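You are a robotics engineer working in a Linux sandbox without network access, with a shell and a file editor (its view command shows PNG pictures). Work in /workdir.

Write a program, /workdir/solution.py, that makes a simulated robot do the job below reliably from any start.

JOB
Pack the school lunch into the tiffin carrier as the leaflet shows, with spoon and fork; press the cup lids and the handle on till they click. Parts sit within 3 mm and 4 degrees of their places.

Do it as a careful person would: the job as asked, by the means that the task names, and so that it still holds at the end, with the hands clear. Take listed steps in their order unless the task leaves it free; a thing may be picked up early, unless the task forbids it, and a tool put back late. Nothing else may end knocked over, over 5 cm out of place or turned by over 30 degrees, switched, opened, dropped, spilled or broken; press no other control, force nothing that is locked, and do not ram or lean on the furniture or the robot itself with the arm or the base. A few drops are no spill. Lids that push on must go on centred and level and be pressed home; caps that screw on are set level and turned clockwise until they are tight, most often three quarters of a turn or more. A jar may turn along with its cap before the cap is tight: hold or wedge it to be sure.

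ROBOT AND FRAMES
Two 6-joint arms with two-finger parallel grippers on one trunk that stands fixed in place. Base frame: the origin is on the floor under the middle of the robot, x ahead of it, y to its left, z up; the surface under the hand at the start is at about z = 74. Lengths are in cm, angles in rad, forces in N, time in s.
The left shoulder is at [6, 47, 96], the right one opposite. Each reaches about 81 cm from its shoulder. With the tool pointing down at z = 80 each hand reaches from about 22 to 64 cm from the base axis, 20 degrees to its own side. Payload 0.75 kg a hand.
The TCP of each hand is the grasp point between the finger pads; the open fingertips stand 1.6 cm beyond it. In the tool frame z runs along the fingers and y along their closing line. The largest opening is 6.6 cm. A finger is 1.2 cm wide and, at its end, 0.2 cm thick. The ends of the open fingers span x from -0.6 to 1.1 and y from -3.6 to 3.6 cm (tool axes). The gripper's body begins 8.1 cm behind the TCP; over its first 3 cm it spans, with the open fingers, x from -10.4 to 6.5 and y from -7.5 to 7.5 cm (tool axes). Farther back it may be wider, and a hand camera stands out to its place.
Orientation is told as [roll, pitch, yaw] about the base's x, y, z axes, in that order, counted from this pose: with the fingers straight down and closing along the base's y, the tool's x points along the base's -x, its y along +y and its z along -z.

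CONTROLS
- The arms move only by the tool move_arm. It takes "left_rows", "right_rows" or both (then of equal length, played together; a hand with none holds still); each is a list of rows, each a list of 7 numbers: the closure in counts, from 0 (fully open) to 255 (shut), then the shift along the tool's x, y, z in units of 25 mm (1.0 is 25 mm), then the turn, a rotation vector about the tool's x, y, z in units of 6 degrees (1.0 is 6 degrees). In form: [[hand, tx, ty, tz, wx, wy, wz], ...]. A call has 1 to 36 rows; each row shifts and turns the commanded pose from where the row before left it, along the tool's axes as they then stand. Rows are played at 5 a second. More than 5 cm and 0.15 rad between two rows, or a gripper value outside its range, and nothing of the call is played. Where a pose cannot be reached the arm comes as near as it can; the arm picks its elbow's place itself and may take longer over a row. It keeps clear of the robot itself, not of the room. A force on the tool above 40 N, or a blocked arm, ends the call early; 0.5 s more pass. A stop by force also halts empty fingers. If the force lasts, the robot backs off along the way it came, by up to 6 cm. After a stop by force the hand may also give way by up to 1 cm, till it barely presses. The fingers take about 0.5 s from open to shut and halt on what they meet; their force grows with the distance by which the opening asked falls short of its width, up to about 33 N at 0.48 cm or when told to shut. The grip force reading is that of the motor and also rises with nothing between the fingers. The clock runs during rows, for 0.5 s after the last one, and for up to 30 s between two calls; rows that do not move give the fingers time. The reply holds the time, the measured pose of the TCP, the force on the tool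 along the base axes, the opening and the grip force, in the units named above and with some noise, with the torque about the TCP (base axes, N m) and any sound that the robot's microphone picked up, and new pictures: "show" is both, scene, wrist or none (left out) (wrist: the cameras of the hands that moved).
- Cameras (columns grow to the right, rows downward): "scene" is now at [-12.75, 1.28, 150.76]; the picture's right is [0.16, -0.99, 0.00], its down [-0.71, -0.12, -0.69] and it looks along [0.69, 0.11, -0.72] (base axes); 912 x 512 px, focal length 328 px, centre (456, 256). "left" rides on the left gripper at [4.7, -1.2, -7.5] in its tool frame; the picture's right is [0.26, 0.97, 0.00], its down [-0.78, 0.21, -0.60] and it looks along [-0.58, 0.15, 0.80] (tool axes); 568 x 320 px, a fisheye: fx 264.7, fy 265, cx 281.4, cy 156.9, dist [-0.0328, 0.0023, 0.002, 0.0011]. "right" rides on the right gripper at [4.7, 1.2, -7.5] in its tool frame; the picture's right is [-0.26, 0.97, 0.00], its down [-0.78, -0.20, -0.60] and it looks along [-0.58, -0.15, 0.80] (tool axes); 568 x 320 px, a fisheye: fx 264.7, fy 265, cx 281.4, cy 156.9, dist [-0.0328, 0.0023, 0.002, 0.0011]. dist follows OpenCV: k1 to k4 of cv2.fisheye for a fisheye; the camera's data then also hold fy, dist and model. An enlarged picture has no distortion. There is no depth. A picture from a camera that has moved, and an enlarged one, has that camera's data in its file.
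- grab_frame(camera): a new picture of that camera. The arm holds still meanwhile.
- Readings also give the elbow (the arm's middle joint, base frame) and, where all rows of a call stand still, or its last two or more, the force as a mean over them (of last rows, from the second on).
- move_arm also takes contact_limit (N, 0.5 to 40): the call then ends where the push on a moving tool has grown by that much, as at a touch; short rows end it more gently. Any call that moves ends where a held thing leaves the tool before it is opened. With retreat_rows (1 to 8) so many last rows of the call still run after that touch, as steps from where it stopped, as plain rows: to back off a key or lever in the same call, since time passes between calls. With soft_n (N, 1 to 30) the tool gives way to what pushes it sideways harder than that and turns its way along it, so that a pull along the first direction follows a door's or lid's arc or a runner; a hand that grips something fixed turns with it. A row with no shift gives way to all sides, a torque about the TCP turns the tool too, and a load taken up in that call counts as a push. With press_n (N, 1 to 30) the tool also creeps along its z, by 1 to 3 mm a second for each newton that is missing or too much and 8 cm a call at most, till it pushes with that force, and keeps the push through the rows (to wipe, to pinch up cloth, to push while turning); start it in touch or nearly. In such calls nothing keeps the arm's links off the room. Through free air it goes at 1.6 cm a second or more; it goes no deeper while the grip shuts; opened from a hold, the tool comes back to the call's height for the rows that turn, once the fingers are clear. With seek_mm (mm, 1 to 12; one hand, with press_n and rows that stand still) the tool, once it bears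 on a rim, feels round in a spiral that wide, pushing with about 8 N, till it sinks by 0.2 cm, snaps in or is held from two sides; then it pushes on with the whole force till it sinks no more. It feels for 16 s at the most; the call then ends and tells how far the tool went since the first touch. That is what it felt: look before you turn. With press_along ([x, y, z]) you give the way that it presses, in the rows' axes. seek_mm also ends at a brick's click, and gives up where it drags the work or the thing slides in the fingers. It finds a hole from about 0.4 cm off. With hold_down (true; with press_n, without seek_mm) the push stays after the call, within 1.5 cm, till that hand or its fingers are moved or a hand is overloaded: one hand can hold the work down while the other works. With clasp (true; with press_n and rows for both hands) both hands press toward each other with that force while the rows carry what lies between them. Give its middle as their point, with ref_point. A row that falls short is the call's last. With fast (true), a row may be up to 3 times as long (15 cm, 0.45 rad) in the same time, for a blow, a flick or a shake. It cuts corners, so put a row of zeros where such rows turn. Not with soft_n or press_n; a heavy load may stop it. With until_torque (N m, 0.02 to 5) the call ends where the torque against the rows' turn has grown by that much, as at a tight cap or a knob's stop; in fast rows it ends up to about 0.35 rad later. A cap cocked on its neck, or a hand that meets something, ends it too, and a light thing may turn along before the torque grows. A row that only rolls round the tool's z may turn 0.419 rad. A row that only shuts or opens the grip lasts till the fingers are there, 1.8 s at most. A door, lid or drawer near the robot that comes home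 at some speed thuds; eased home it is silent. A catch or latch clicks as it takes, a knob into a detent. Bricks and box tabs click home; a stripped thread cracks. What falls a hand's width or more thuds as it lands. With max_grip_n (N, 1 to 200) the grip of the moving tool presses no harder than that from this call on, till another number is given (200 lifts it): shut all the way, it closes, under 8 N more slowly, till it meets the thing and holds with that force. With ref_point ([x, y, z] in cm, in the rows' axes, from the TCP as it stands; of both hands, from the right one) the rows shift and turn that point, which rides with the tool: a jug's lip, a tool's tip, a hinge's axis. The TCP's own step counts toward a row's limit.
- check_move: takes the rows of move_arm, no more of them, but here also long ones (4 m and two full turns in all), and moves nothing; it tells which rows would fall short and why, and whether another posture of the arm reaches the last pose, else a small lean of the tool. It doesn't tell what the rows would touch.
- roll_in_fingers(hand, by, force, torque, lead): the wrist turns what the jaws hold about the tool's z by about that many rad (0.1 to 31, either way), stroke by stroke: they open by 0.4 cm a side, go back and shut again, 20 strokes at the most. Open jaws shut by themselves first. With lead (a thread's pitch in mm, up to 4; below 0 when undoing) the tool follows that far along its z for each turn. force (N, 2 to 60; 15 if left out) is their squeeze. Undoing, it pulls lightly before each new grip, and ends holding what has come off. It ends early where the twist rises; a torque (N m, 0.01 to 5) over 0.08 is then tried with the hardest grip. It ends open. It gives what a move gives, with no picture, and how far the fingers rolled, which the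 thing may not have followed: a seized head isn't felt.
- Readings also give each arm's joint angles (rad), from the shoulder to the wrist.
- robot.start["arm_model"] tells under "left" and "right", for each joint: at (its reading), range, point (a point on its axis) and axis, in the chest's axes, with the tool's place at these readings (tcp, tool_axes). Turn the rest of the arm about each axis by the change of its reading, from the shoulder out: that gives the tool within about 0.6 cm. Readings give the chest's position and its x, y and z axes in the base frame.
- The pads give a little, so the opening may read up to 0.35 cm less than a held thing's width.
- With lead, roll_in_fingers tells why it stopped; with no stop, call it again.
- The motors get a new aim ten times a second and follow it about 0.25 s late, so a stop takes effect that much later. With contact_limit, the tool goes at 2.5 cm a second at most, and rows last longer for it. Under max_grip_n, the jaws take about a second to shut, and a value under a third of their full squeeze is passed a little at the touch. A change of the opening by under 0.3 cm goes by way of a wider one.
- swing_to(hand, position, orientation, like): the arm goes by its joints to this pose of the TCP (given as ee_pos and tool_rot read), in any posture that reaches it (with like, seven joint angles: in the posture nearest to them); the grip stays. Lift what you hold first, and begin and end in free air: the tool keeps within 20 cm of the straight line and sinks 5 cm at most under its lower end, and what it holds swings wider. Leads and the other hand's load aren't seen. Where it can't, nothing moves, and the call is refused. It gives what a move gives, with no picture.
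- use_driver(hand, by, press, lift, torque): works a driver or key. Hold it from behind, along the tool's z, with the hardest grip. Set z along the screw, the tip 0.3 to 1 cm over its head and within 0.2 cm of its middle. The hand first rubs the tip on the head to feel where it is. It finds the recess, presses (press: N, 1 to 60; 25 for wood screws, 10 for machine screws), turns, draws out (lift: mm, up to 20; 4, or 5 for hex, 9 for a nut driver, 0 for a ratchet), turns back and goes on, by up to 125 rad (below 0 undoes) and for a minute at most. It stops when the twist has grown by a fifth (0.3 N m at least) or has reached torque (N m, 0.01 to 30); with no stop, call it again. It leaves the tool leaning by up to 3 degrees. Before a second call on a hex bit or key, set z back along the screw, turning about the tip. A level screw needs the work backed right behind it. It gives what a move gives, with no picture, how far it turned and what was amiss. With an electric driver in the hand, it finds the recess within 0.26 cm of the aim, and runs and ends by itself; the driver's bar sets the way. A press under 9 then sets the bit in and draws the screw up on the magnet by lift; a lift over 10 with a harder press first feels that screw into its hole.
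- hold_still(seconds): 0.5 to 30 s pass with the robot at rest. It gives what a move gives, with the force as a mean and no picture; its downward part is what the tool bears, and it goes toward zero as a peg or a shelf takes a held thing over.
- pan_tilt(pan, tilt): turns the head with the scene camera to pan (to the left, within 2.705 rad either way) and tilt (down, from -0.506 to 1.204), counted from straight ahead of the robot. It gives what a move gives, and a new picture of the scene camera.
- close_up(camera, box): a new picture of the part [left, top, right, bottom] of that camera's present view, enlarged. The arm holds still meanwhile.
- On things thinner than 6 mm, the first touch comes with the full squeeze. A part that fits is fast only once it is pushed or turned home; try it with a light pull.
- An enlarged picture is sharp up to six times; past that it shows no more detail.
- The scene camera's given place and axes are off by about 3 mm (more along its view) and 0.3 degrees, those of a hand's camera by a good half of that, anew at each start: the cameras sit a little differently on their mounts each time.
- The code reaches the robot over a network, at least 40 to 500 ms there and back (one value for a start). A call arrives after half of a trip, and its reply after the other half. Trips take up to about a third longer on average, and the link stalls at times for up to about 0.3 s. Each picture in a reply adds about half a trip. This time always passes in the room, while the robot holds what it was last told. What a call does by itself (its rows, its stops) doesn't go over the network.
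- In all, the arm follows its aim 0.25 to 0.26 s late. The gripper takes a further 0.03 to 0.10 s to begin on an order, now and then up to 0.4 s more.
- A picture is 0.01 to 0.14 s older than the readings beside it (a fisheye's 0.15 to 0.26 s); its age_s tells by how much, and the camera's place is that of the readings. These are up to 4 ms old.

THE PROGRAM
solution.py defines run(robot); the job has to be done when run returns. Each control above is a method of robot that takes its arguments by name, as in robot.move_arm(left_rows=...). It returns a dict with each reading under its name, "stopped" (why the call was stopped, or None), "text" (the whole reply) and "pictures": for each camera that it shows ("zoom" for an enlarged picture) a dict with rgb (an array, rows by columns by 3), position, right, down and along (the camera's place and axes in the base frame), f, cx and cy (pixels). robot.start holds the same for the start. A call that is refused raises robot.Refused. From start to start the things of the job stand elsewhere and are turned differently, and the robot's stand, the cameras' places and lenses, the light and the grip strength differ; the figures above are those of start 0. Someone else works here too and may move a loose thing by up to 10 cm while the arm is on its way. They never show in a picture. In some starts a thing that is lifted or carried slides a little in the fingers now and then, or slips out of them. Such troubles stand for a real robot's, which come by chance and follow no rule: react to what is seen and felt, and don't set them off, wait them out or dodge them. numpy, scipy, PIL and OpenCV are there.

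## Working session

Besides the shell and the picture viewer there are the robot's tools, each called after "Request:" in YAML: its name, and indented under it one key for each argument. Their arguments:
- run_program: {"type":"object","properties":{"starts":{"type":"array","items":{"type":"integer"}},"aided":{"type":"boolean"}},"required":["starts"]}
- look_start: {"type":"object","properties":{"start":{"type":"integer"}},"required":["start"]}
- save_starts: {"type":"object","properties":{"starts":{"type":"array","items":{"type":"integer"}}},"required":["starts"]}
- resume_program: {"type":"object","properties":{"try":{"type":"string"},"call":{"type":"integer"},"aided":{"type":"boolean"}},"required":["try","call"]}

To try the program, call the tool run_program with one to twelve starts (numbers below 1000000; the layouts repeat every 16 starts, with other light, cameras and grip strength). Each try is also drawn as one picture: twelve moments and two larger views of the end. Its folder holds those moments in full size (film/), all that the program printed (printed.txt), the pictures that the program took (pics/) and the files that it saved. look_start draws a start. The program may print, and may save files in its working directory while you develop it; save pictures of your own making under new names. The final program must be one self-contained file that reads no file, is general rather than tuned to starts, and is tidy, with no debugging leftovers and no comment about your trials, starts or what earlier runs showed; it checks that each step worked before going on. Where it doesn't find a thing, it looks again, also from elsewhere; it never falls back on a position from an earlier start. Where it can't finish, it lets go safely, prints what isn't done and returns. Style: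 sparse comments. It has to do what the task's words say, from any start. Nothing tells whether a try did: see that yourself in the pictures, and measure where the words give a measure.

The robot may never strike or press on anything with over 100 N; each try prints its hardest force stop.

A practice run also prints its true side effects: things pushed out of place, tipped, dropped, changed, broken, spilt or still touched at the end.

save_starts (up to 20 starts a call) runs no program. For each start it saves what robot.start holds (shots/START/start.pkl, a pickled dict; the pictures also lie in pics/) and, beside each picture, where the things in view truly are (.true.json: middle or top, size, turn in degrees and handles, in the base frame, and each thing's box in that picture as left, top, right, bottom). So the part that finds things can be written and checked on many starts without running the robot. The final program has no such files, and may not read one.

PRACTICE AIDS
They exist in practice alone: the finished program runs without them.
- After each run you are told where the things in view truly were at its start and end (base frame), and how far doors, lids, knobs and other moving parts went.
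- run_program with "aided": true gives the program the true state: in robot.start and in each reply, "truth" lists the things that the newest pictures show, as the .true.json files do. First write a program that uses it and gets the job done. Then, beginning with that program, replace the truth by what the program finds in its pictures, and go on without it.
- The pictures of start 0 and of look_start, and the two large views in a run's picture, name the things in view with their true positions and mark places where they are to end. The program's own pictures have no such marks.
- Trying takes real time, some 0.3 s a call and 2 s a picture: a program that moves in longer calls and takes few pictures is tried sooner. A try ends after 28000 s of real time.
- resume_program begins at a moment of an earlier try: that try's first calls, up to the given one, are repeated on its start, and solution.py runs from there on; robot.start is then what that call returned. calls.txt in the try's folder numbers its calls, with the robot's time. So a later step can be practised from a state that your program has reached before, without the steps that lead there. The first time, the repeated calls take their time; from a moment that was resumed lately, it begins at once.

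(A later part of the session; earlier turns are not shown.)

```bash
cd /workdir; cat src/h_job.py
```

```text
# ---------------------------------------------------------------- handling

PARKED = {"left": (30, 46, 112), "right": (30, -35, 105)}
# Poses from which a hand's camera sees the table: place, yaw, and lean about the base's y and x.
LOOKOUTS = {"left": [(27, 45, 100, -0.5, -0.6, -0.1), (54, 32, 99, 1.8, 0.6, -0.4), (54, 29, 102, 1.7, -0.6, -0.3),
                     (47, 19, 100, 1.2, 0.6, 0.3), (44, 26, 99, -1.6, -0.4, -0.4), (45, 43, 100, -2.0, 0.6, -0.5),
                     (44, 15, 100, -2.0, 0.5, 0.4), (27, 9, 100, -0.3, -0.5, 0.4)],
            "right": [(32, -9, 99, 0.1, -0.5, 0.2), (48, -14, 103, -0.3, 0.6, 0.5), (36, -14, 100, 1.4, 0.0, 0.5),
                      (30, 2, 102, 2.3, -0.6, 0.1), (31, -13, 100, 1.8, 0.6, -0.4), (28, -20, 100, 2.5, -0.4, -0.3)]}
# Offsets at which a part that lands on a rim feels for its opening.
FEELERS = (0, 0), (0, 0), (0.15, 0), (-0.15, 0), (0, 0.18), (0, -0.18), (0.17, 0.17), (-0.17, -0.17), (0.17, -0.17), (-0.17, 0.17)
GRIP_SPREAD = np.array([0.15, 0.1, 0.15, 0.012, 0.02, 0.012])
STACKED = Entry(1.2, ((0, 5), (0, -5)), 0.6, follows=0.3)
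STOOD = Entry(4.6, (), 3.0, (0, 0.6, 1.2))
PUSHES = 8, 14, 20, 26, 32
# A grip that lets a spoon or fork turn in the fingers as its slot guides it.
LIGHT = 5
# The farthest from the left shoulder that the frame can be packed.
HANDY = 58.5


class Hands:
    """Taking things and putting them down."""

    def __init__(self, robot):
        self.link = Link(robot)
        self.arms = self.left, self.right = Arm(self.link, "left"), Arm(self.link, "right")
        self.world = World(self.link, self.arms)

    def travel(self, arm, T, gap=None):
        """Takes the hand through free air to a pose; empty fingers go to the gap where they have room for that."""
        goal, space = arm.joints(T, 0.12), Space(self.world, arm)
        if goal is None:
            raise Trouble(f"the {arm.side} arm can't reach where it should go")
        if gap is not None and min(space.room(goal, width) for width in np.linspace(arm.gap, gap, 4)[:3]) < 0:
            self.park(arm)
            arm.open(gap)
            gap = None
        route = next(filter(None, (space.route(goal, arm.gap, margin) for margin in (1.4, 0.6, 0.2))), None)
        if not route:
            raise Trouble(f"there is no free way for the {arm.side} arm")
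        arm.way_out = []
        arm.follow(route[0], np.clip(1.5 * route[1], 0.8, 3.5))
        arm.nudge = np.eye(4)
        if gap is not None:
            arm.open(gap)

    def park(self, arm):
        T = flat(*PARKED[arm.side]) @ DOWN
        if np.linalg.norm(arm.pose()[:3, 3] - T[:3, 3]) > 6:
            self.travel(arm, T)

    def lookouts(self, arm):
        """Takes the hand to each of its lookouts that is free."""
        if arm is self.left and self.world.open_tin() and self.overlook(arm, self.world.open_tin()):
            yield
        for x, y, z, yaw, pitch, roll in LOOKOUTS[arm.side]:
            T = flat(x, y, z, yaw) @ turn(1, pitch) @ turn(0, roll) @ DOWN
            if arm.joints(T) is not None and Space(self.world, arm).room(arm.joints(T), arm.gap) > 2:
                self.travel(arm, T)
                yield

    def pointing(self, arm, thing, back, gap, leans):
        """The handiest pose in which the fingers point down at a thing from this far back; None if there is none."""
        space, top = Space(self.world, arm, [thing]), level(thing.pose) @ shift(z=thing.shape.height)
        tools = [top @ turn(2, np.radians(yaw)) @ turn(1, lean) @ DOWN @ shift(-0.27, 0, -TIP - back) for yaw in AROUND for lean in leans]
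        marks = [space.ease([(T, gap), (T @ shift(z=-2), gap)]) - 4 * T[2, 2] + 0.1 * T[:3, 0] @ arm.pose()[:3, 0] for T in tools]
        return tools[np.argmax(marks)] if max(marks) > NO else None

    def overlook(self, arm, thing):
        """Takes the open hand to where its camera has a clear view of a thing, if it can."""
        T = self.pointing(arm, thing, 5.5, FULL_GAP, (0, 0.25, -0.25, 0.5, -0.5))
        if T is not None:
            self.travel(arm, T, FULL_GAP)
        return T is not None

    def take(self, arm, thing, hold, lift=CRUISE):
        world = self.world
        world.snags.append(thing.pose @ hold.tool)
        self.travel(arm, hold.approach(thing.pose)[0], hold.wide)
        if world.refresh(arm, [world.hand(arm), world.scene()]) or thing.lost:
            raise Trouble("something has been moved")
        aloft, near, _ = hold.approach(thing.pose)
        arm.way_out, arm.hold = [aloft], hold
        if np.linalg.norm(untwist(inv(arm.pose()) @ near)[:3]) > 0.5:
            arm.move(near)
        views, group = world.close_views(arm, thing), world.standing(thing)
        world.fit(arm, views, [group], 0.2)
        if group.shows() and not still_there(views, group, world.things):
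            group.undo()
            thing.lost = True
            raise Trouble(f"the {thing.kind} is not where it was")
        _, near, on = hold.approach(thing.pose)
        arm.way_out.append(near)
        arm.settle(near, close=0.15, height=0.4, lean=0.03, yaw=0.03)
        arm.move(on, 1.0, False)
        if arm.miss(on)[2] < -0.6:
            raise Trouble(f"the fingers met something at the {thing.kind}")
        arm.settle(on, close=0.12, height=0.12, lean=0.025, yaw=0.025, tries=3)
        if lift < CRUISE and arm.miss(on)[2] < -0.28:
            raise Trouble(f"the fingers met something at the {thing.kind}")
        if thing.kind in CUTLERY and thing.lies():
            arm.move(shift(z=-0.35) @ on, 0.5, False)
        arm.shut(hold.grip.force)
        if not -0.55 < arm.gap - hold.width < 0.35:
            raise Trouble(f"the {thing.kind} is not between the fingers")
        arm.load, arm.grip, thing.packed = thing, inv(arm.pose()) @ thing.pose, False
        arm.grip[1, 3] = inv(hold.tool)[1, 3]
        arm.way_out = [shift(z=lift) @ on]
        arm.move(arm.way_out[0])
        self.sight(arm)
        world.snags.pop()

    def sight(self, arm, about=(), reach=0.5):
        """Measures how the load sits in the fingers, and where the things about it are."""
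        world, load = self.world, arm.load
        world.loads()
        views = world.close_views(arm, load)
        doubtful = []
        for doubt, reach in ((1, reach), (4, 0.7), (8, 1.4)):
            held = Loose([load], GRIP_SPREAD * (doubt if load in doubtful else 1), arm.pose())
            groups = [world.standing(thing, 0.12 * (doubt if thing in doubtful else 1)) for thing in about]
            if load.kind in CUTLERY:
                held = Loose([load], np.r_[[held.spread[0]] * 3, [held.spread[4]] * 2, 0.002], load.pose @ shift(z=arm.hold.grip.z))
            world.fit(arm, views, [held, *groups], reach)
            doubtful = [group.things[0] for group in (held, *groups)
                        if group.support < 0.5 and group.shows() or np.abs(group.errors / group.spread).max() > 2.5]
            if not doubtful:
                return
        for group in groups:
            if group.support < 0.35 and group.shows():
                group.undo()
                group.things[0].lost = True
                raise Trouble(f"the {group.things[0].kind} is not where it was")
        if held.support < 0.25:
            raise Slipped(f"the {load.kind} is not in the fingers")

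    def bring(self, arm, pose, point=(0, 0, 0), **limits):
        """Takes the load straight to a pose, with care for where its `point` is."""
        T = arm.carrying(pose)
        if np.abs(arm.miss(T)[:3]).max() > 0.3:
            arm.move(T, 1.0)
        arm.settle(T, apply(arm.grip, point), **limits)

    def way_in(self, arm, place):
        arm.hold = arm.hold.as_found(arm.grip, 0.08 if place.entry.drops[0] else 0.3)
        return next(filter(None, (place.best(Space(self.world, arm, give=give), arm.hold)[1] for give in (0, 0.15))), None)

    def keep_clear(self, arm, pose):
        """Makes sure that the hand still has room with its load at this pose, if that has slid."""
        planned, arm.hold = arm.hold, arm.hold.as_found(arm.grip)
        if arm.hold is not planned and Space(self.world, arm, give=0.2).room(arm.joints(arm.carrying(pose)), arm.gap) < 0:
            raise Trouble(f"the {arm.load.kind} has slid in the fingers")

    def footing(self, place):
        """The things by which a place is found."""
        things = place.frame, place.frame is self.world.frame() and self.world.open_tin(), place.base and place.base.thing
        return [thing for thing in dict.fromkeys(things) if thing and thing is not place.thing]

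    def put(self, arm, place, way):
        world, thing, entry = self.world, arm.load, place.entry
        about = self.footing(place)
        if not place.near:
            self.travel(arm, arm.carrying(place.way(*way)[0]))
            if not about and world.refresh(arm, [world.hand(arm), world.scene()]):
                raise Trouble("something has been moved")
            self.sight(arm, about)
            self.keep_clear(arm, place.way(*way)[-1])
            for pose in place.way(*way)[:-1]:
                self.bring(arm, pose, close=0.12, height=0.25)
        arm.way_out = [arm.carrying(place.way(*way)[-2])]
        if not any(self.lower(arm, place, way, about, aside) for aside in FEELERS[:6 if entry == STACKED else None]):
            if entry != STACKED:
                raise Trouble(f"the {thing.kind} does not go into its place")
            # It may sit otherwise in the fingers than it seems: it is set down as it is, to be looked at and taken anew.
            arm.move(arm.carrying(place.way(*way)[-1] @ shift(z=0.3)), 0.5, False)
        if entry.clicks:
            arm.shut(200)
            self.push(arm, thing, arm.grip[:3, 3])
        world.loads()
        thing.packed, arm.load = place.frame is world.frame(), None
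        thing.pose = level(place.way(*way)[-1]) @ shift(z=-way[2])
        arm.way_out = [arm.pose(arm.goal) @ shift(z=-arm.hold.back)]
        arm.open(arm.gap + arm.hold.grip.loose + 0.2)
        arm.move(arm.way_out.pop(), 1.0)

    def lower(self, arm, place, way, about, aside):
        """Lowers the load into its place; lifts it again and tells so if it lands on a rim."""
        entry = place.entry

        def pose(z):
            return shift(*place.pose[:3, :3] @ (*aside, z)) @ place.way(*way[:2], 0)[-1]

        def descend(z, speed):
            T = arm.carrying(pose(z))
            arm.move(T, speed, False)
            return z - arm.miss(T, arm.grip[:3, 3])[2]

        hover = min(entry.rise, max(entry.guide + 0.35, way[2] + 0.7))
        if about:
            self.bring(arm, pose(hover), close=0.15, height=0.25)
            self.sight(arm, about, 0.25)
            self.keep_clear(arm, pose(way[2]))
        if entry.guide:
            self.bring(arm, pose(hover), close=0.07, yaw=0.012 if entry.guide > 1 else 0.025)
        if entry.guide > 1:
            reached = descend(entry.guide - 0.9, 0.4)
            self.sight(arm, about, 0.4)
            _, height, lean, _ = place.error(arm.load)
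            if max(reached, height) > entry.guide - 0.45 or lean > 0.06:
                arm.move(shift(z=1.4) @ arm.pose(arm.goal))
                return False
        if arm.load.kind in CUTLERY:
            arm.shut(LIGHT)
            if any(descend(z, 0.5) > max(z + 0.6, 1.5) for z in np.arange(entry.guide - 2, way[2] + 0.5, -1)):
                arm.move(arm.carrying(pose(hover)), 0.7)
                arm.shut(arm.hold.grip.force)
                return False
        if about and not entry.guide:
            self.bring(arm, pose(way[2] + 0.05), close=0.08, height=0.12, yaw=0.025, tries=6 if way[2] > 0.5 else 3)
        elif descend(way[2] - 0.25 * (not way[2]), 0.5) > max(0.35, entry.guide - 0.35) and entry.guide:
            arm.move(arm.carrying(pose(hover)))
            return False
        return True

    def push(self, arm, thing, point):
        """Pushes down, harder and harder, till the thing clicks home."""
        for arm.push, arm.push_point in itertools.product(PUSHES, [point]):
            if self.link.clicked:
                break
            arm.send([arm.command(arm.goal)])
        arm.push = 0
        arm.send([arm.command(arm.goal)])
        thing.clicked = self.link.clicked

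    def press(self, arm, thing):
        """Presses a thing home with the fingertips."""
        T = self.pointing(arm, thing, 0, 0, (0, -0.2, 0.2))
        if T is None:
            raise Trouble(f"the {thing.kind} can't be reached to press it")
        self.travel(arm, shift(z=3) @ T, 0)
        arm.way_out = [shift(z=3) @ T]
        arm.move(shift(z=0.5) @ T)
        arm.settle(shift(z=0.5) @ T, (0.27, 0, TIP))
        self.link.clicked = False
        arm.move(shift(z=-0.3) @ T, 0.4, False)
        self.push(arm, thing, (0.27, 0, TIP))
        arm.move(arm.way_out.pop())

    def free_places(self, thing, turned=True):
        """Free places on the table, the handiest first; for a spoon or fork, the free slots of the stand."""
        world, shape, chosen = self.world, thing.shape, []
        others = [other for other in world.things if other is not thing]
        if thing.kind in CUTLERY:
            slots = [Place(thing.kind, offset, stand, entry=STOOD) for stand in world.all("stand") for offset in SLOTS]
            return [slot for slot in slots if all(apart(slot.pose, piece.pose) > 2 for piece in others if piece.kind in CUTLERY)]
        taken = cKDTree(np.vstack([world.clutter] + [other.dots() for other in others])[:, :2])
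        spots = np.stack(np.meshgrid(np.arange(30, 62.0), np.arange(-8, 58.0), TABLE + 0.4), -1).reshape(-1, 3)
        for other in others:
            spots = spots[other.shape.hull.distance(apply(inv(other.pose), spots)) > 0]
        reach, moved, to_frame = (np.linalg.norm((spots - point)[:, :2], axis=1)
                                  for point in (self.left.shoulder, thing.pose[:3, 3], world.frame().pose[:3, 3]))
        costs = 0.25 * np.maximum(reach - 48, 0) + 0.05 * moved
        costs += 99 * (reach > HANDY - 2) if thing.kind == "frame" else 0.5 * np.maximum(16 - to_frame, 0)
        footprint, options = np.unique((shape.dots * [2, 2, 0]).round(), axis=0) / 2, []
        for yaw in np.arange(0, 2 * np.pi / shape.turns, np.pi / 4) if shape.turns and turned else [yaw_of(thing.pose)]:
            dots = (spots[:, None] + apply(turn(2, yaw), footprint))[..., :2]
            room = np.min([taken.query(dots, distance_upper_bound=4)[0], dots[..., 0] - 26, world.wall - dots[..., 1]], axis=(0, 2))
            options += [(cost - min(free, 4), yaw, *spot[:2]) for cost, free, spot in zip(costs, room, spots) if free > 1.2 and cost < 9]
        for _, yaw, x, y in sorted(options):
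            if all(np.hypot(x - other[1], y - other[2]) > 4 or yaw != other[0] for other in chosen):
                chosen.append((yaw, x, y))
        # A handle that was taken on its side is let go on the edge of its plate, and rights itself.
        tilt = shift(z=0.5) @ turn(0, 0.35) if thing.lies() else np.eye(4)
        return [Place(thing.kind, flat(x, y, yaw=yaw) @ tilt) for yaw, x, y in chosen[:30]]

    def set_down(self, arm):
        for place in self.free_places(arm.load):
            way = self.way_in(arm, place)
            if way:
                return self.put(arm, place, way)
        raise GiveUp(f"there is no room to set the {arm.load.kind} down")

    def takers(self, thing, stack=(), give=0.0, least=NO):
        """The spaces of the arms that can get at a thing."""
        spaces = (Space(self.world, arm, [thing], stack, give) for arm in self.arms)
        return [space for space in spaces if choose_hold(space, thing)[0] > least]

    def relay(self, thing, place=None, direct=NO, stack=()):
        """Sets a thing down where the left hand can take it to its place past the stack, and tells whether it did so:
        not if there is no way with a better mark than the direct one. A thing with no place isn't turned."""
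        best, marks, later = (direct,), {}, Space(self.world, self.left, [thing], stack)
        takers = self.takers(thing) or self.takers(thing, give=0.3)
        for tried, stop in enumerate(self.free_places(thing, bool(place)) if takers else []):
            stop.yaws = stop.yaws if place else [0]
            onward = choose_hold(later, thing, place, stop.pose, marks=marks)[0] if place else -0.2 * tried
            for space in takers if onward > best[0] else []:
                mark, hold = choose_hold(space, thing, stop)
                best = max(best, (mark + onward, space.arm, hold, stop), key=first)
            if tried >= (9 if thing.shape.turns else 2) and best[0] > NO:
                break
        if best[0] == direct:
            return False
        _, arm, hold, stop = best
        if arm is self.right:
            self.park(self.left)
        self.take(arm, thing, hold)
        way = self.way_in(arm, stop)
        if not way:
            raise Trouble(f"the {thing.kind} sits badly in the fingers")
        self.put(arm, stop, way)
        self.park(self.right)
        return True

    def back_off(self, arm, slipped):
        """Gets the hand out of a tight spot, and gives up a load that is gone."""
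        arm.push = 0
        if arm.load and (slipped or arm.gap < arm.hold.width - 0.7):
            self.world.loads()
            arm.load.lost, arm.load = True, None
        if arm.way_out and not arm.load and arm.hold:
            arm.open(max(arm.gap, arm.hold.width + arm.hold.grip.loose))
        while arm.way_out:
            arm.move(arm.way_out.pop(), 1.0, False)
        arm.anchor()


# ---------------------------------------------------------------- the job

CAPPED = Entry(3.2, (), 0.9, follows=1, clicks=True)
DROPPED = Entry(5.5, drops=(0.6, 0.8, 1.0, 1.2, 1.5, 1.8))
SLOTTED = {out: Entry(6.6, ((1.8 * out, 0), (0.7 * out, 3), (0.7 * out, -3)), 5.0, (0, 0.6, 1.2, 2.0)) for out in (-1, 1)}
# What goes on what and where in the frame, in the leaflet's order; the frame's x runs through its posts.
LEAFLET = [("noodle tin", None, (0, 0, 0.4), STACKED),
           *(("egg", "noodle tin", (0, y, 3.2), Entry(3.3, drops=(0, 0.3))) for y in (2.5, -2.5)),
           ("plain tin", "noodle tin", (0, 0, 5.4), STACKED),
           *((cup, "plain tin", (x, 0, 6.2), Entry(5.5)) for cup, x in (("sauce cup", 2.73), ("stew cup", -2.73))),
           *(("cup lid", cup, (x, 0, 6.2 + CAP_SEAT), CAPPED) for cup, x in (("sauce cup", 2.73), ("stew cup", -2.73))),
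           ("divided tin", "plain tin", (0, 0, 10.4), STACKED),
           *(("fritter", "divided tin", (x, y, 11.2), DROPPED) for y in (2.18, -2.18) for x in (2.18, -2.18)),
           ("lid", "divided tin", (0, 0, 15.4), STACKED),
           ("handle", None, (0, 0, 18.2), Entry(2.8, (), 1.5, clicks=True)),
           *((piece, None, (out * POCKET, 0, 8.5), SLOTTED[out]) for piece, out in (("spoon", -1), ("fork", 1)))]
TRIES = 10
POOR = -1.9


class Job(Hands):
    def __init__(self, robot):
        super().__init__(robot)
        self.places = []
        for kind, base, offset, entry in LEAFLET:
            base = next((place for place in self.places if place.kind == base), None)
            self.places.append(Place(kind, shift(*offset), None, base, entry))

    def begin(self):
        """Finds the things, and measures the errors of the arms and cameras on them."""
        world = self.world
        for arm in self.arms[::-1]:
            arm.swing(arm.joints(flat(*PARKED[arm.side]) @ DOWN))
        world.turn_head()
        views = [world.scene()]
        world.survey(views)
        for focus in itertools.product((36, 58), (-5, 22, 48), [TABLE]):
            if any(map(world.lacking, COUNTS)):
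                world.survey([world.scene(np.array(focus), 4)])
        world.map_room()
        for arm in self.arms[::-1]:
            own = [world.hand(arm, calibrated=False) for _ in self.lookouts(arm)]
            calibrate_roughly(arm, own, world.things)
            views += own
            self.park(self.right)
        adjust(views, [world.standing(thing, 1.0) for thing in world.things], cameras=[world.head, *self.arms], reach=0.8)
        for view in views[1:]:
            world.survey([view])
        missing = [kind for kind in COUNTS if world.lacking(kind) and kind != "tray"]
        if missing:
            raise GiveUp(f"I can't find: {', '.join(missing)}")
        world.sort_cutlery(views)
        world.map_room()
        frame = world.frame()
        frame.pose = flat(*frame.pose[:3, 3], wrap(yaw_of(frame.pose) + np.pi / 4, np.pi) - np.pi / 4)
        for place in self.places:
            place.frame = frame

    def search(self):
        """Looks for the lost things: from the head, then from the hands."""
        world = self.world

        def look(views):
            return all([world.find_again(thing, views) for thing in world.things if thing.lost])
        if not any(thing.lost for thing in world.things) or look([world.scene()]):
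            return
        for arm in self.arms:
            self.park(arm)
        if look([world.scene()]) or look([world.scene(apply(world.frame().pose, UP * 8), 4)]):
            return
        for arm in self.arms:
            if any(look([world.hand(arm)]) for _ in self.lookouts(arm)):
                return self.park(self.right)
            self.park(arm)
        needed = [thing.kind for thing in world.things if thing.lost and thing.kind not in ("tray", "stand")]
        if needed:
            raise GiveUp(f"I can't find: {', '.join(needed)}")
        for thing in world.things:
            thing.lost = False

    def make_way(self):
        """Fetches a frame that stands too far off, or a thing that the stack would shut in; tells whether it moved one."""
        frame, seen = self.world.frame(), set()
        if not self.world.riders(frame) and apart(frame.pose, shift(*self.left.shoulder)) > HANDY and self.relay(frame):
            return True
        for i, place in enumerate(self.places):
            stack = [Thing(lower.kind, lower.pose).dots() for lower in self.places[:i] if lower.entry == STACKED and not lower.filled]
            for thing in self.world.all(place.kind):
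                if stack and thing not in seen and apart(thing.pose, frame.pose) < 20:
                    seen.add(thing)
                    if not self.takers(thing, stack, least=-1.2) and self.relay(thing, place, stack=stack):
                        return True
        return False

    def fill(self, place):
        world, arm, goal = self.world, self.left, place
        if arm.load and arm.load is not place.thing:
            self.set_down(arm)
        if place.entry == STACKED and not place.thing and place.tries < TRIES / 2 and self.make_way():
            return
        if not arm.load:
            used = [other.thing for other in self.places if other is not place]
            things = [place.thing] if place.thing else [thing for thing in world.all(place.kind) if thing not in used]
            goal = place.thing and place.close_by(place.thing) or place
            lift = CRUISE if goal is place else goal.entry.rise
            for give in (0, 0.13)[:2 if goal is not place or place.kind in CUTLERY else 1]:
                marks = {}
                mark, hold, thing = max(((*choose_hold(Space(world, arm, [thing], give=give), thing, goal, None, lift, marks), thing)
                                         for thing in things), key=first)
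                if hold:
                    break
            if not hold and goal is not place:
                print(f"The {place.kind} may be a little off, and the fingers can't get at it.")
                place.filled = thing.packed = True
                return
            if thing.kind == "fritter" and world.bed(thing) == ON_RIM and self.relay(thing, place):
                return
            if thing.kind == "handle" and thing.lies() and self.relay(thing, place):
                return
            if goal is place and (not hold or mark < POOR and thing.kind not in CUTLERY) and self.relay(thing, place, mark):
                return
            if not hold:
                raise GiveUp(f"the {thing.kind} is out of reach")
            self.take(arm, thing, hold, lift)
            place.thing = thing
        way = self.way_in(arm, goal) or goal is not place and (goal.yaws[0], (), 0.3)
        if not way:
            return self.set_down(arm)
        self.link.clicked = False
        self.put(arm, goal, way)
        place.filled, place.checked = True, False
        if place.entry.clicks:
            self.fasten(arm, place)
        self.inspect(arm, place)

    def fasten(self, arm, place):
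        """Sees to it that a part has clicked home; a cup and its lid are one thing from then on."""
        thing, place.filled = place.thing, False
        if not thing.clicked:
            self.measure(arm, [place])
            if thing.lost or place.error(thing)[0] > 0.4:
                raise Trouble(f"the {place.kind} is not on its seat")
            self.press(arm, thing)
        if not thing.clicked:
            self.measure(arm, [place])
            _, height, lean, _ = place.error(thing)
            if thing.lost or height > 0.2 or lean > 0.05:
                raise Trouble(f"the {place.kind} has not clicked")
            print(f"The {place.kind} is pressed home, though no click was heard.")
        place.filled = True
        if place.base:
            cup = place.base.thing
            cup.kind, cup.shape = "closed cup", SHAPES["closed cup"]
            self.world.things.remove(thing)

    def measure(self, arm, places):
        """Fits the parts in these places anew; gives the places whose parts are off or don't show clearly."""
        world, things = self.world, [place.thing for place in places]
        for place, thing in zip(places, things):
            thing.pose = flat(*thing.pose[:2, 3], place.pose[2, 3], yaw_of(thing.pose))
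        groups = [seated(place.thing, place.entry) for place in places]
        views = world.close_views(arm, things[0])
        world.fit(arm, views, [world.standing(thing, 0.12) for thing in self.footing(places[0])] + groups, 0.5)
        doubtful = []
        for place, thing, group in zip(places, things, groups):
            clear = group.shows() and group.support > 0.5
            if not clear:
                group.undo()
            coloured = thing.kind in PATCHES and patch_share(views, thing.kind, thing.pose, set(world.things) - {thing}) > 0.45
            thing.lost = group.shows() and group.support < 0.38 and not coloured
            if thing.lost or not place.holds(thing) or not clear and place is places[0]:
                doubtful.append(place)
        return doubtful

    def inspect(self, arm, place):
        """Measures the part just placed and its neighbours in the open tin; what is off is to be placed again."""
        place = place.base if place.kind == "cup lid" else place
        places = [place] + [other for other in self.places if other.filled and other is not place
                            and not other.entry.guide and other.base is place.base and not place.entry.guide]
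        if self.measure(arm, places) and self.overlook(arm, place.thing if place.entry.guide else place.base.thing):
            self.measure(arm, places)
        for other in places:
            thing = other.thing
            other.filled = not thing.lost and (other.holds(thing) or thing.clicked)
            thing.packed = other.filled
            if other.filled:
                thing.pose = flat(*thing.pose[:2, 3], other.pose[2, 3], yaw_of(thing.pose))
                other.checked = True

    def attempt(self, step, *arguments):
        try:
            self.search()
            step(*arguments)
        except (Trouble, ValueError) as trouble:
            print(f"Trying again: {trouble}.")
            self.recover(trouble)

    def recover(self, trouble):
        for _ in range(3):
            try:
                for arm in self.arms:
                    self.back_off(arm, isinstance(trouble, Slipped))
                if self.right.load:
                    self.set_down(self.right)
                return self.park(self.right)
            except (Trouble, ValueError) as more:
                trouble = more

    def next_place(self):
        return next((place for place in self.places if not place.filled), None)

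    def pack(self, place):
        place.tries += 1
        if place.tries > TRIES:
            raise GiveUp(f"the {place.kind} does not get to its place")
        self.attempt(self.fill, place)

    def finish(self):
        for arm in self.arms:
            try:
                if arm.load:
                    self.set_down(arm)
                self.park(arm)
            except (Trouble, GiveUp) as why:
                print(f"The {arm.side} hand is not clear: {why}.")


def run(robot):
    job = Job(robot)
    try:
        job.begin()
        while job.next_place():
            job.pack(job.next_place())
    except (Trouble, GiveUp) as why:
        print(f"Stopping: {why}.")
    job.finish()
    left = [place.kind for place in job.places if not place.filled]
    print(f"Not packed: {', '.join(left)}." if left else "The lunch is packed.")
```

```bash
cd /workdir; sed -n 596,765p runs/027_start40/log.txt | cut -c1-260
```

```text
 608 1175.0   fit f0608 cam [-0.02 0.02 0.01 | -0.0 0.0 0.0] lid 0.92/120 [-0.02 0.06 -0.01 | 0.2 -0.3 0.0]
 608 1175.0   grip off [-0.03 0.07 -0.01 | 0.1 -0.5 -0.1] gap 2.52
 608 1175.0 PUT lid [50.34 22.04 89.4 ] way 0.70 (0, 5, 0.4) 0
 611 1183.3   fit f0611 cam [-0.06 0.01 -0.04 | -0.0 -0.0 -0.1] lid 0.82/137 [0.06 -0.14 0.19 | -0.7 -0.6 -0.0] frame 0.76/182 [0.04 0.00 0.00 | 0.0 0.0 -0.1] divided tin 0.75/212 [0.01 -0.03 0.00 | 0.0 -0.0 0.6]
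 612 1185.9   move z20.6 [-0.01 0.13 0.04 | 0.2 -0.0 0.3] F [-10.5, 4.4, -2.7]
 613 1186.9   settle True 1 [-0.01 -0.07 0.04 | -0.4 0.0 0.0]
 614 1189.4   move z20.2 [0.04 0.08 -0.05 | -0.1 0.3 0.1] F [-10.8, 6.7, -2.8]
 614 1189.4   settle True 0 [0.02 0.07 -0.05 | -0.1 0.3 0.1]
 615 1190.7   move z19.9 [0.09 0.10 0.07 | -0.1 -0.2 0.1] F [-0.3, -0.9, 1.7]
 615 1190.7   settle True 0 [0.10 0.09 0.07 | -0.1 -0.2 0.1]
 617 1190.7   fit f0617 cam [-0.01 -0.01 -0.04 | -0.0 -0.0 -0.0] lid 0.87/134 [0.03 -0.03 -0.02 | -0.2 -0.2 -0.0] frame 0.81/119 [0.01 0.04 0.00 | 0.0 0.0 0.3] divided tin 0.85/55 [0.14 0.07 0.00 | -0.0 0.0 -0.0]
 619 1193.9   settle True 2 [0.03 0.02 0.11 | -0.5 0.5 0.0]
 620 1195.7   move z18.7 [0.08 0.11 -0.53 | -0.2 0.4 0.1] F [-1.9, 0.0, 6.9]
 620 1195.7   lower True (0, 0)
 622 1199.0   move z21.9 [0.01 0.11 0.03 | 0.2 0.0 0.2] F [-1.2, 0.6, -4.2]
 624 1199.0   fit f0624 cam [0.03 -0.02 0.32 | -0.2 0.1 0.0] frame 0.88/143 [0.00 -0.02 0.00 | 0.0 0.0 -0.2] divided tin 0.75/106 [0.07 -0.07 0.00 | 0.0 0.0 -0.0] lid 0.77/175 [0.08 -0.18 0.04 | -1.0 -1.1 0.0]
 624 1199.0   error lid [ 0.16 -0.05  0.04] aside 0.13 h 0.04 lean 1.5 yaw 0.0
 624 1199.0 PLACED lid True try 4
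 624 1199.0 TRUTH frame [50.7, 22.1, 83.8] yaw 6.0 tilt 0.0 mine [50.37 22.08] 6.0 | lid [ 0.09 -0.11] z[15.4 18.2] yaw 128 tilt 0 | divided tin [ 0.1  -0.01] z[10.4 16. ] yaw 88 tilt 0 | fritter [-2.14 -2.19] z[11.2 14.1] yaw -41 tilt 0 | fritter [ 2.28 -2.25
 624 1199.0 CHECKPOINT 624 done 14 cpu 398 02:24 MB 495
 624 1199.0 TAKE left handle [33.15 19.09 73.99] lean 0 w 1.6/3.4
 628 1208.6   fit f0628 cam [-0.09 -0.06 0.03 | 0.0 0.0 0.1] frame 0.87/30 [0.10 0.10 0.00 | 0.0 0.0 -1.0] stand 1.00/93 [-0.01 -0.01 0.02 | 0.0 -0.0 -0.1] handle 0.95/198 [0.01 -0.02 0.00 | 0.0 -0.0 0.1] tray 1.00/140 [-0.04 -0.02 -0.01 | -0.0 0.0 -0.2] spoon
 630 1208.6   fit f0630 cam [-0.03 0.03 -0.09 | -0.0 0.0 0.0] handle 0.93/199 [-0.00 0.01 -0.00 | 0.0 -0.0 -0.1]
 632 1212.3   settle True 2 [0.12 -0.03 -0.08 | 1.0 0.3 0.0]
 633 1214.4   move z4.8 [-0.04 0.02 -0.04 | 0.1 0.0 0.1] F [-4.7, 3.5, 2.6]
 633 1214.4   settle True 0 [-0.04 0.02 -0.04 | 0.1 0.0 0.1]
 634 1216.0   shut 1.47 25.9
 635 1218.2   move z11.3 [-0.04 -0.01 -0.04 | 0.1 0.2 -0.1] F [0.0, 0.9, -6.2]
 637 1218.2   fit f0637 cam [-0.04 -0.01 -0.01 | -0.0 0.1 0.0] handle 0.90/131 [-0.15 0.04 0.09 | 0.7 0.4 -0.0]
 637 1218.2   grip off [-0.23 0.08 0.15 | 0.9 0.5 -0.1] gap 1.47
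 637 1218.2 PUT handle [50.37 22.08 92.2 ] way 0.00 () 0
 641 1230.0   fit f0641 cam [-0.05 0.01 -0.03 | 0.0 -0.0 -0.0] handle 0.89/150 [-0.15 -0.02 0.04 | 0.1 -0.3 0.2] frame 0.95/41 [0.00 -0.01 -0.00 | 0.0 0.0 0.0]
 645 1235.1   settle True 4 [0.04 0.01 0.03 | -0.4 -0.2 0.1]
 646 1236.3   move z25.1 [-0.01 0.10 0.18 | -0.2 -0.3 0.2] F [13.3, -8.3, 1.8]
 646 1236.3   settle True 0 [0.02 0.08 0.18 | -0.2 -0.3 0.2]
 648 1236.3   fit f0648 cam [-0.00 0.02 -0.02 | 0.0 -0.0 -0.0] handle 0.95/149 [-0.11 0.00 0.01 | 0.3 -0.2 0.1] frame 0.85/54 [0.00 -0.01 -0.00 | 0.0 0.0 -0.0]
 650 1239.3   settle True 2 [0.02 -0.02 0.05 | 0.1 -0.1 0.0]
 651 1241.3   move z23.8 [-0.07 0.01 -0.68 | 0.4 0.5 0.1] F [8.8, -4.8, 9.2]
 653 1241.3   fit f0653 cam [0.02 0.00 0.00 | 0.0 -0.0 -0.0] handle 0.93/149 [0.01 0.02 0.04 | -0.0 -0.1 0.1] frame 0.80/56 [0.00 -0.01 -0.00 | 0.0 0.0 -0.2]
 653 1241.3   error handle [ 0.09 -0.03  1.25] aside 0.07 h 1.25 lean 0.7 yaw 0.0
 654 1243.3   move z25.2 [-0.01 -0.03 0.00 | 0.0 -0.0 0.0] F [-10.9, 6.9, -4.9]
 654 1243.3   lower False (0, 0)
 654 1243.3   settle True 0 [0.01 -0.05 -0.11 | 0.0 0.1 -0.1]
 656 1243.3   fit f0656 cam [-0.01 -0.00 -0.00 | 0.0 -0.0 -0.0] handle 0.94/148 [-0.08 -0.03 -0.01 | 0.0 -0.1 0.0] frame 0.77/47 [-0.14 -0.02 -0.00 | 0.0 -0.0 0.3]
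 658 1246.0   settle True 2 [-0.03 0.06 -0.10 | 0.2 -0.3 0.0]
 659 1248.0   move z23.9 [-0.05 0.05 -0.66 | 0.5 0.6 0.1] F [10.5, -6.9, 5.9]
 661 1248.0   fit f0661 cam [0.03 -0.00 0.02 | 0.0 -0.0 0.0] handle 0.95/146 [0.02 0.03 0.02 | -0.0 -0.2 0.0] frame 0.76/66 [0.13 0.03 0.00 | 0.0 0.0 -0.1]
 661 1248.0   error handle [-0.05 -0.1   1.24] aside 0.12 h 1.24 lean 0.9 yaw 0.1
 662 1250.0   move z25.3 [-0.02 -0.02 0.06 | -0.0 0.1 -0.1] F [-11.5, 6.1, -4.2]
 662 1250.0   lower False (0, 0)
 663 1251.1   settle True 1 [-0.09 0.06 0.15 | -0.0 0.8 0.1]
 665 1251.1   fit f0665 cam [-0.03 -0.01 0.00 | 0.0 -0.0 -0.0] handle 0.95/147 [-0.07 -0.04 -0.01 | -0.0 -0.2 -0.0] frame 0.82/55 [0.01 -0.01 0.00 | 0.0 0.0 0.1]
 669 1256.0   settle True 4 [-0.04 0.04 -0.07 | -0.3 0.6 0.0]
 670 1258.0   move z23.8 [-0.00 0.08 -0.61 | 0.3 0.5 0.3] F [3.8, -3.4, 11.6]
 672 1258.0   fit f0672 cam [0.03 -0.00 0.02 | 0.0 -0.0 0.0] handle 0.94/140 [0.06 0.04 0.04 | 0.1 -0.1 -0.0] frame 0.81/63 [0.01 -0.00 0.00 | 0.0 0.0 -0.1]
 672 1258.0   error handle [ 0.13 -0.07  1.18] aside 0.12 h 1.18 lean 0.7 yaw -0.2
 673 1260.1   move z25.2 [0.07 0.02 -0.13 | 0.2 -0.1 0.2] F [-12.2, 6.4, -6.0]
 673 1260.1   lower False (0.15, 0)
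 674 1261.1   settle True 1 [-0.02 0.01 -0.14 | 0.3 -0.6 0.1]
 676 1261.1   fit f0676 cam [0.00 -0.00 0.00 | 0.0 -0.0 -0.0] handle 0.94/150 [-0.05 0.00 -0.01 | 0.1 -0.2 -0.1] frame 0.88/56 [-0.01 0.00 -0.00 | 0.0 0.0 0.1]
 677 1263.1   settle True 1 [-0.03 0.06 -0.14 | 0.4 -0.5 0.0]
 678 1265.3   move z23.9 [-0.10 -0.02 -0.61 | 0.4 0.4 0.0] F [10.9, -4.3, 4.8]
 680 1265.3   fit f0680 cam [0.01 -0.01 0.02 | 0.0 -0.0 0.0] handle 0.95/150 [0.03 0.01 0.03 | -0.1 -0.1 0.1] frame 0.83/63 [0.00 0.01 0.00 | 0.0 0.0 -0.1]
 680 1265.3   error handle [-0.04 -0.03  1.18] aside 0.06 h 1.18 lean 0.6 yaw -0.0
 681 1267.3   move z25.2 [-0.11 -0.04 -0.06 | -0.1 0.2 -0.2] F [-12.2, 6.8, -3.8]
 681 1267.3   lower False (-0.15, 0)
 681 1267.3   settle True 0 [0.04 0.14 -0.18 | -0.1 0.3 -0.2]
 683 1267.3   fit f0683 cam [-0.00 -0.01 0.01 | 0.0 -0.0 -0.0] handle 0.93/147 [-0.05 -0.01 -0.02 | 0.0 -0.1 0.0] frame 0.74/47 [-0.14 -0.03 -0.00 | 0.0 -0.0 0.2]
 689 1274.3   settle False 6 [-0.04 0.07 -0.01 | -0.4 -0.2 0.1]
 690 1276.3   move z23.8 [-0.06 0.05 -0.51 | 0.1 0.1 0.2] F [10.7, -6.3, 3.8]
 692 1276.3   fit f0692 cam [0.01 -0.01 0.02 | 0.0 -0.0 0.0] handle 0.95/142 [0.03 0.01 0.01 | 0.1 -0.0 0.2] frame 0.78/63 [0.09 0.03 0.00 | 0.0 0.0 -0.2]
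 692 1276.3   error handle [-0.06  0.08  1.1 ] aside 0.11 h 1.10 lean 0.2 yaw -0.3
 693 1278.3   move z25.2 [0.02 0.02 -0.31 | 0.2 -0.0 0.1] F [-1.5, 1.0, -5.6]
 693 1278.3   lower False (0, 0.18)
 694 1279.5   move z25.1 [-0.09 -0.09 -0.04 | -0.1 -0.1 -0.0] F [-12.3, 7.1, -4.8]
 694 1279.5   settle True 0 [-0.08 -0.10 -0.04 | -0.1 -0.1 -0.0]
 696 1279.5   fit f0696 cam [0.00 -0.00 0.00 | -0.0 -0.0 -0.0] handle 0.95/146 [-0.05 -0.01 -0.02 | -0.1 -0.1 -0.1] frame 0.75/55 [0.02 0.00 0.00 | 0.0 0.0 0.2]
 698 1282.4   settle True 2 [-0.04 0.00 -0.07 | 0.1 -0.3 0.0]
 699 1284.5   move z23.8 [0.05 0.05 -0.48 | 0.2 0.2 0.2] F [13.3, -7.3, 3.6]
 701 1284.5   fit f0701 cam [0.02 -0.00 0.02 | -0.0 -0.0 0.0] handle 0.96/141 [0.01 0.02 0.02 | -0.0 0.1 0.1] frame 0.80/64 [0.02 -0.00 0.00 | 0.0 0.0 -0.2]
 701 1284.5   error handle [-0.07 -0.22  1.06] aside 0.23 h 1.06 lean 0.2 yaw -0.1
 702 1286.5   move z25.2 [0.11 -0.01 0.04 | -0.2 -0.2 0.1] F [-11.3, 6.0, -4.9]
 702 1286.5   lower False (0, -0.18)
 703 1287.7   move z25.1 [0.01 -0.12 -0.01 | 0.1 0.0 0.0] F [13.9, -7.4, 2.4]
 703 1287.7   settle True 0 [0.00 -0.11 -0.01 | 0.1 0.0 0.0]
 705 1287.7   fit f0705 cam [0.00 -0.00 0.00 | 0.0 -0.0 -0.0] handle 0.91/145 [-0.04 0.00 0.00 | 0.2 0.0 0.0] frame 0.77/47 [-0.13 -0.03 -0.00 | 0.0 -0.0 0.2]
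 707 1290.7   settle True 2 [-0.02 0.03 -0.05 | 0.7 -0.3 0.2]
 708 1292.7   move z23.8 [-0.06 -0.01 -0.62 | 0.4 0.6 -0.1] F [11.2, -5.8, 2.8]
 710 1292.7   fit f0710 cam [-0.00 -0.01 0.02 | 0.0 -0.0 -0.0] handle 0.92/140 [0.06 -0.00 0.04 | 0.1 -0.1 -0.0] frame 0.66/56 [0.08 0.02 0.00 | 0.0 0.0 -0.2]
 710 1292.7   error handle [0.15 0.1  1.18] aside 0.17 h 1.18 lean 0.9 yaw 0.3
 711 1294.7   move z25.2 [0.05 -0.10 -0.13 | -0.1 0.0 0.1] F [-11.3, 7.7, -4.7]
 711 1294.7   lower False (0.17, 0.17)
 712 1295.9   move z25.1 [-0.08 -0.11 -0.07 | -0.1 0.1 -0.2] F [-11.5, 6.6, -4.2]
 712 1295.9   settle True 0 [-0.08 -0.12 -0.07 | -0.1 0.1 -0.2]
 714 1295.9   fit f0714 cam [-0.01 -0.00 0.00 | 0.0 -0.0 -0.0] handle 0.95/141 [-0.04 -0.01 -0.02 | -0.1 -0.1 -0.1] frame 0.82/55 [0.06 -0.00 0.00 | 0.0 0.0 0.0]
 715 1297.7   settle True 1 [-0.03 0.02 -0.07 | 0.1 0.1 -0.1]
 716 1299.8   move z23.8 [-0.14 0.04 -0.26 | 0.2 0.3 0.1] F [5.2, -1.3, 5.0]
 718 1299.8   fit f0718 cam [0.02 -0.00 0.02 | -0.0 0.0 0.0] handle 0.93/136 [-0.06 0.01 -0.04 | -0.3 0.5 0.4] frame 0.78/69 [-0.00 -0.01 -0.00 | 0.0 0.0 -0.2]
 718 1299.8   error handle [ 0.01 -0.21  0.9 ] aside 0.21 h 0.90 lean 0.2 yaw -0.3
 719 1302.3   move z22.9 [-0.19 -0.03 -0.89 | 0.4 1.0 -0.1] F [9.5, -3.5, 3.3]
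 719 1302.3   lower True (-0.17, -0.17)
 720 1303.8   shut 1.47 26.6
 721 1304.8   push 8 [49.96 21.79 97.49] F [7.9, -3.8, 5.1] gap 1.47
 722 1305.8   push 14 [49.84 21.87 97.32] F [0.4, -0.2, 2.8] gap 1.47
 723 1306.9   push 20 [49.84 21.87 97.31] F [1.9, 0.0, 6.5] gap 1.47
 724 1307.9   push 26 [49.84 21.88 97.3 ] F [1.5, 0.8, 9.9] gap 1.47
 725 1308.9   push 32 [49.83 21.9  97.28] F [-4.0, 3.7, 10.1] gap 1.47
 728 1313.0   move z26.1 [-0.02 -0.14 -0.11 | -0.0 0.2 -0.1] F [-11.7, 7.0, -3.9]
 730 1313.0   fit f0730 cam [0.02 0.02 0.01 | -0.0 -0.0 0.1] frame 0.69/88 [-0.00 0.04 0.00 | -0.0 -0.0 0.3] handle 0.59/224 [0.19 -0.10 -0.01 | 1.0 3.1 -1.1]
 730 1313.0   error handle [ 0.2  -0.14 -0.01] aside 0.38 h -0.02 lean 3.3 yaw -1.4
 733 1319.5   move z25.1 [-0.07 0.04 -0.15 | 0.3 0.2 0.1] F [11.2, -4.9, 1.1]
 734 1320.5   settle True 1 [0.02 0.04 -0.08 | 0.2 -0.0 0.1]
 735 1322.4   move z24.3 [-0.15 0.15 -0.79 | 0.8 0.9 0.1] F [6.9, -2.5, 14.0]
 736 1323.4   push 8 [51.04 21.85 99.04] F [6.5, -3.1, 17.8] gap 0.0
 737 1324.5   push 14 [51.05 21.94 99.01] F [3.2, -0.7, 17.3] gap 0.0
 738 1325.5   push 20 [51.1  21.96 99.01] F [6.7, -2.7, 23.3] gap 0.0
 739 1326.5   push 26 [51.1  22.01 99.01] F [6.1, -2.4, 24.5] gap 0.0
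 740 1327.6   push 32 [51.13 22.17 98.96] F [2.7, -0.1, 25.9] gap 0.0
 742 1330.4   move z27.6 [-0.09 -0.10 0.11 | 0.1 0.0 -0.1] F [-12.3, 7.1, -4.7]
 744 1330.4   fit f0744 cam [0.10 0.02 -0.01 | -0.0 -0.1 0.1] frame 0.79/87 [0.00 -0.02 -0.00 | 0.0 0.0 -0.2] handle 0.70/222 [-0.10 0.07 0.01 | 3.5 6.1 1.3]
 744 1330.4   error handle [ 0.1  -0.04  0.01] aside 0.40 h -0.01 lean 7.0 yaw 0.3
 744 1330.4 PRINT Trying again: the handle has not clicked.
 744 1330.4 TRUTH frame [50.7, 22.1, 83.8] yaw 6.0 tilt 0.0 mine [50.37 22.07] 5.9 | handle [-0.94 -0.3 ] z[17.3 24.8] yaw -179 tilt 12 | lid [0. 0.] z[15.4 18.2] yaw 128 tilt 0 | divided tin [ 0.09 -0.11] z[10.4 16. ] yaw 88 tilt 0 | fritter [-2.14 -2.19] z[1
 744 1330.4 CHECKPOINT 744 done 14 cpu 411 02:30 MB 495
 744 1330.4 TAKE left handle [50.47 22.03 92.21] lean 15 w 1.6/2.2
 748 1334.6   fit f0748 cam [-0.00 0.03 0.02 | -0.1 -0.0 0.0] frame 0.74/177 [-0.07 -0.02 0.00 | 0.0 -0.0 0.3] stand 1.00/93 [-0.00 -0.00 0.00 | 0.0 0.0 -0.0] tray 0.97/186 [-0.01 -0.02 -0.01 | 0.0 -0.0 0.1] spoon 0.71/92 [0.01 0.01 0.02 | -0.1 -0.0 -0.1] fork
 750 1334.6   fit f0750 cam [-0.09 0.01 -0.01 | -0.0 -0.0 -0.0] handle 0.64/203 [0.04 0.01 0.00 | -0.0 0.0 -0.6]
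 751 1337.3   settle True 1 [-0.05 0.03 -0.11 | -0.2 -0.3 0.4]
 752 1339.4   move z23.0 [-0.03 -0.13 0.03 | -0.1 -0.2 0.0] F [1.9, -1.6, 3.0]
 753 1340.5   settle True 1 [-0.03 0.05 0.07 | 0.5 -0.3 0.0]
 754 1342.1   shut 1.4 25.6
 755 1343.9   move z25.2 [0.02 -0.01 -0.02 | -0.0 -0.2 0.2] F [-0.9, 0.3, -4.0]
 757 1343.9   fit f0757 cam [0.03 -0.07 0.06 | 0.0 0.0 0.1] handle 0.83/155 [0.02 0.16 -0.16 | 1.3 0.0 -0.2]
 757 1343.9   grip off [0.05 0.08 -0.36 | 0.7 -0.3 -0.2] gap 1.4
 757 1343.9 PUT handle [50.3  22.04 92.2 ] way -0.00 () 0
 758 1346.6   move z24.6 [-0.03 -0.12 0.07 | 0.2 -0.3 0.3] F [11.4, -6.1, 0.2]
 758 1346.6   settle True 0 [-0.01 -0.11 0.07 | 0.2 -0.3 0.3]
 760 1346.6   fit f0760 cam [0.02 -0.05 0.05 | 0.0 -0.0 0.0] handle 0.87/142 [0.22 0.02 0.01 | 1.2 0.0 0.4] frame 0.76/51 [0.02 0.00 0.00 | 0.0 0.0 -0.1]
 762 1349.4   settle True 2 [-0.02 -0.01 0.04 | 0.6 0.9 0.0]
 763 1351.4   move z23.3 [-0.04 0.07 -0.04 | 0.3 0.2 0.1] F [0.9, 0.5, 3.2]
 765 1351.4   fit f0765 cam [0.00 -0.02 0.02 | 0.0 -0.0 -0.0] handle 0.95/129 [-0.05 -0.01 -0.04 | 0.1 0.2 0.2] frame 0.79/70 [0.04 0.01 0.00 | 0.0 0.0 -0.2]
 765 1351.4   error handle [ 0.02 -0.12  0.69] aside 0.11 h 0.69 lean 0.3 yaw -0.1
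 766 1354.1   move z22.4 [-0.03 0.13 -0.31 | 0.2 0.3 0.2] F [-1.1, 1.4, 6.3]
 766 1354.1   lower True (0, 0)
 767 1355.5   shut 1.4 26.5
 768 1356.6   push 8 [50.82 21.93 96.65] F [0.9, -0.2, 8.9] gap 1.4
 769 1357.6   push 14 [50.86 21.93 96.63] F [2.8, -0.4, 13.4] gap 1.4
 770 1358.7   push 20 [50.77 22.02 96.26] F [0.0, 0.3, 12.9] gap 1.25
 771 1359.7   push 26 [50.77 22.03 96.25] F [0.8, 0.8, 14.0] gap 1.25
 772 1360.8   push 32 [50.78 22.03 96.24] F [1.6, 1.3, 18.2] gap 1.25
 775 1365.1   move z25.5 [0.01 -0.03 -0.01 | 0.1 -0.1 0.2] F [0.2, 0.1, -4.8]
 777 1365.1   fit f0777 cam [0.07 0.05 0.01 | -0.1 0.0 0.1] frame 0.69/83 [0.00 0.04 0.00 | -0.0 0.0 0.3] handle 0.72/206 [0.12 0.07 -0.13 | 1.0 5.5 0.8]
 777 1365.1   error handle [ 0.12  0.03 -0.13] aside 0.35 h -0.14 lean 5.5 yaw 0.5
 780 1371.8   move z25.0 [0.00 -0.00 -0.14 | 0.4 -0.1 0.1] F [14.3, -6.6, 3.6]
 780 1371.8   settle True 0 [0.01 0.01 -0.14 | 0.4 -0.1 0.1]
 781 1373.7   move z24.2 [-0.06 0.02 -0.91 | 0.3 0.9 -0.0] F [5.0, -1.6, 10.1]
 782 1374.7   push 8 [50.84 22.13 99.06] F [8.4, -2.9, 15.4] gap 0.0
 783 1375.7   push 14 [50.85 22.16 99.04] F [6.7, -1.7, 16.9] gap 0.0
 784 1376.8   push 20 [50.85 22.22 98.98] F [2.5, 0.4, 17.5] gap 0.0
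 785 1377.8   push 26 [50.88 22.21 98.96] F [5.5, -1.1, 22.2] gap 0.0
 786 1378.8   push 32 [50.91 22.32 98.95] F [5.3, -1.0, 24.1] gap 0.0
 788 1381.7   move z27.5 [0.13 0.09 -0.01 | -0.1 -0.1 0.1] F [-11.1, 6.0, -4.2]
 790 1381.7   fit f0790 cam [0.04 -0.00 0.01 | -0.0 0.0 0.2] frame 0.74/94 [-0.00 -0.05 -0.00 | 0.0 0.0 -0.3] handle 0.65/211 [0.09 -0.11 -0.02 | 2.8 5.4 -0.9]
 790 1381.7   error handle [ 0.22 -0.03 -0.02] aside 0.47 h -0.03 lean 6.1 yaw 0.1
 790 1381.7 PRINT Trying again: the handle has not clicked.
 790 1381.7 TRUTH frame [50.7, 22.1, 83.8] yaw 6.0 tilt 0.0 mine [50.36 22.05] 5.9 | handle [-0.83 -0.21] z[17.3 24.8] yaw -179 tilt 12 | lid [-0.11 -0.09] z[15.4 18.2] yaw 128 tilt 0 | divided tin [-0.01 -0.1 ] z[10.4 16. ] yaw 88 tilt 0 | fritter [-2.24 -2.1
 790 1381.7 CHECKPOINT 790 done 14 cpu 416 02:32 MB 495
 790 1381.7 TAKE left handle [50.58 22.05 92.18] lean 0 w 1.6/2.2
 794 1385.8   fit f0794 cam [-0.03 0.05 -0.00 | -0.1 -0.0 0.1] frame 0.78/197 [-0.08 -0.02 -0.00 | 0.0 0.0 0.2] stand 1.00/93 [-0.00 0.00 -0.00 | -0.0 -0.0 0.0] tray 0.97/172 [-0.01 0.03 0.01 | 0.0 -0.0 0.1] spoon 0.71/91 [-0.00 -0.00 0.00 | 0.0 0.0 -0.0] fork
 796 1385.8   fit f0796 cam [-0.05 0.01 -0.03 | -0.0 0.0 -0.0] handle 0.62/228 [0.06 0.02 -0.00 | 0.0 0.0 -0.3]
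```

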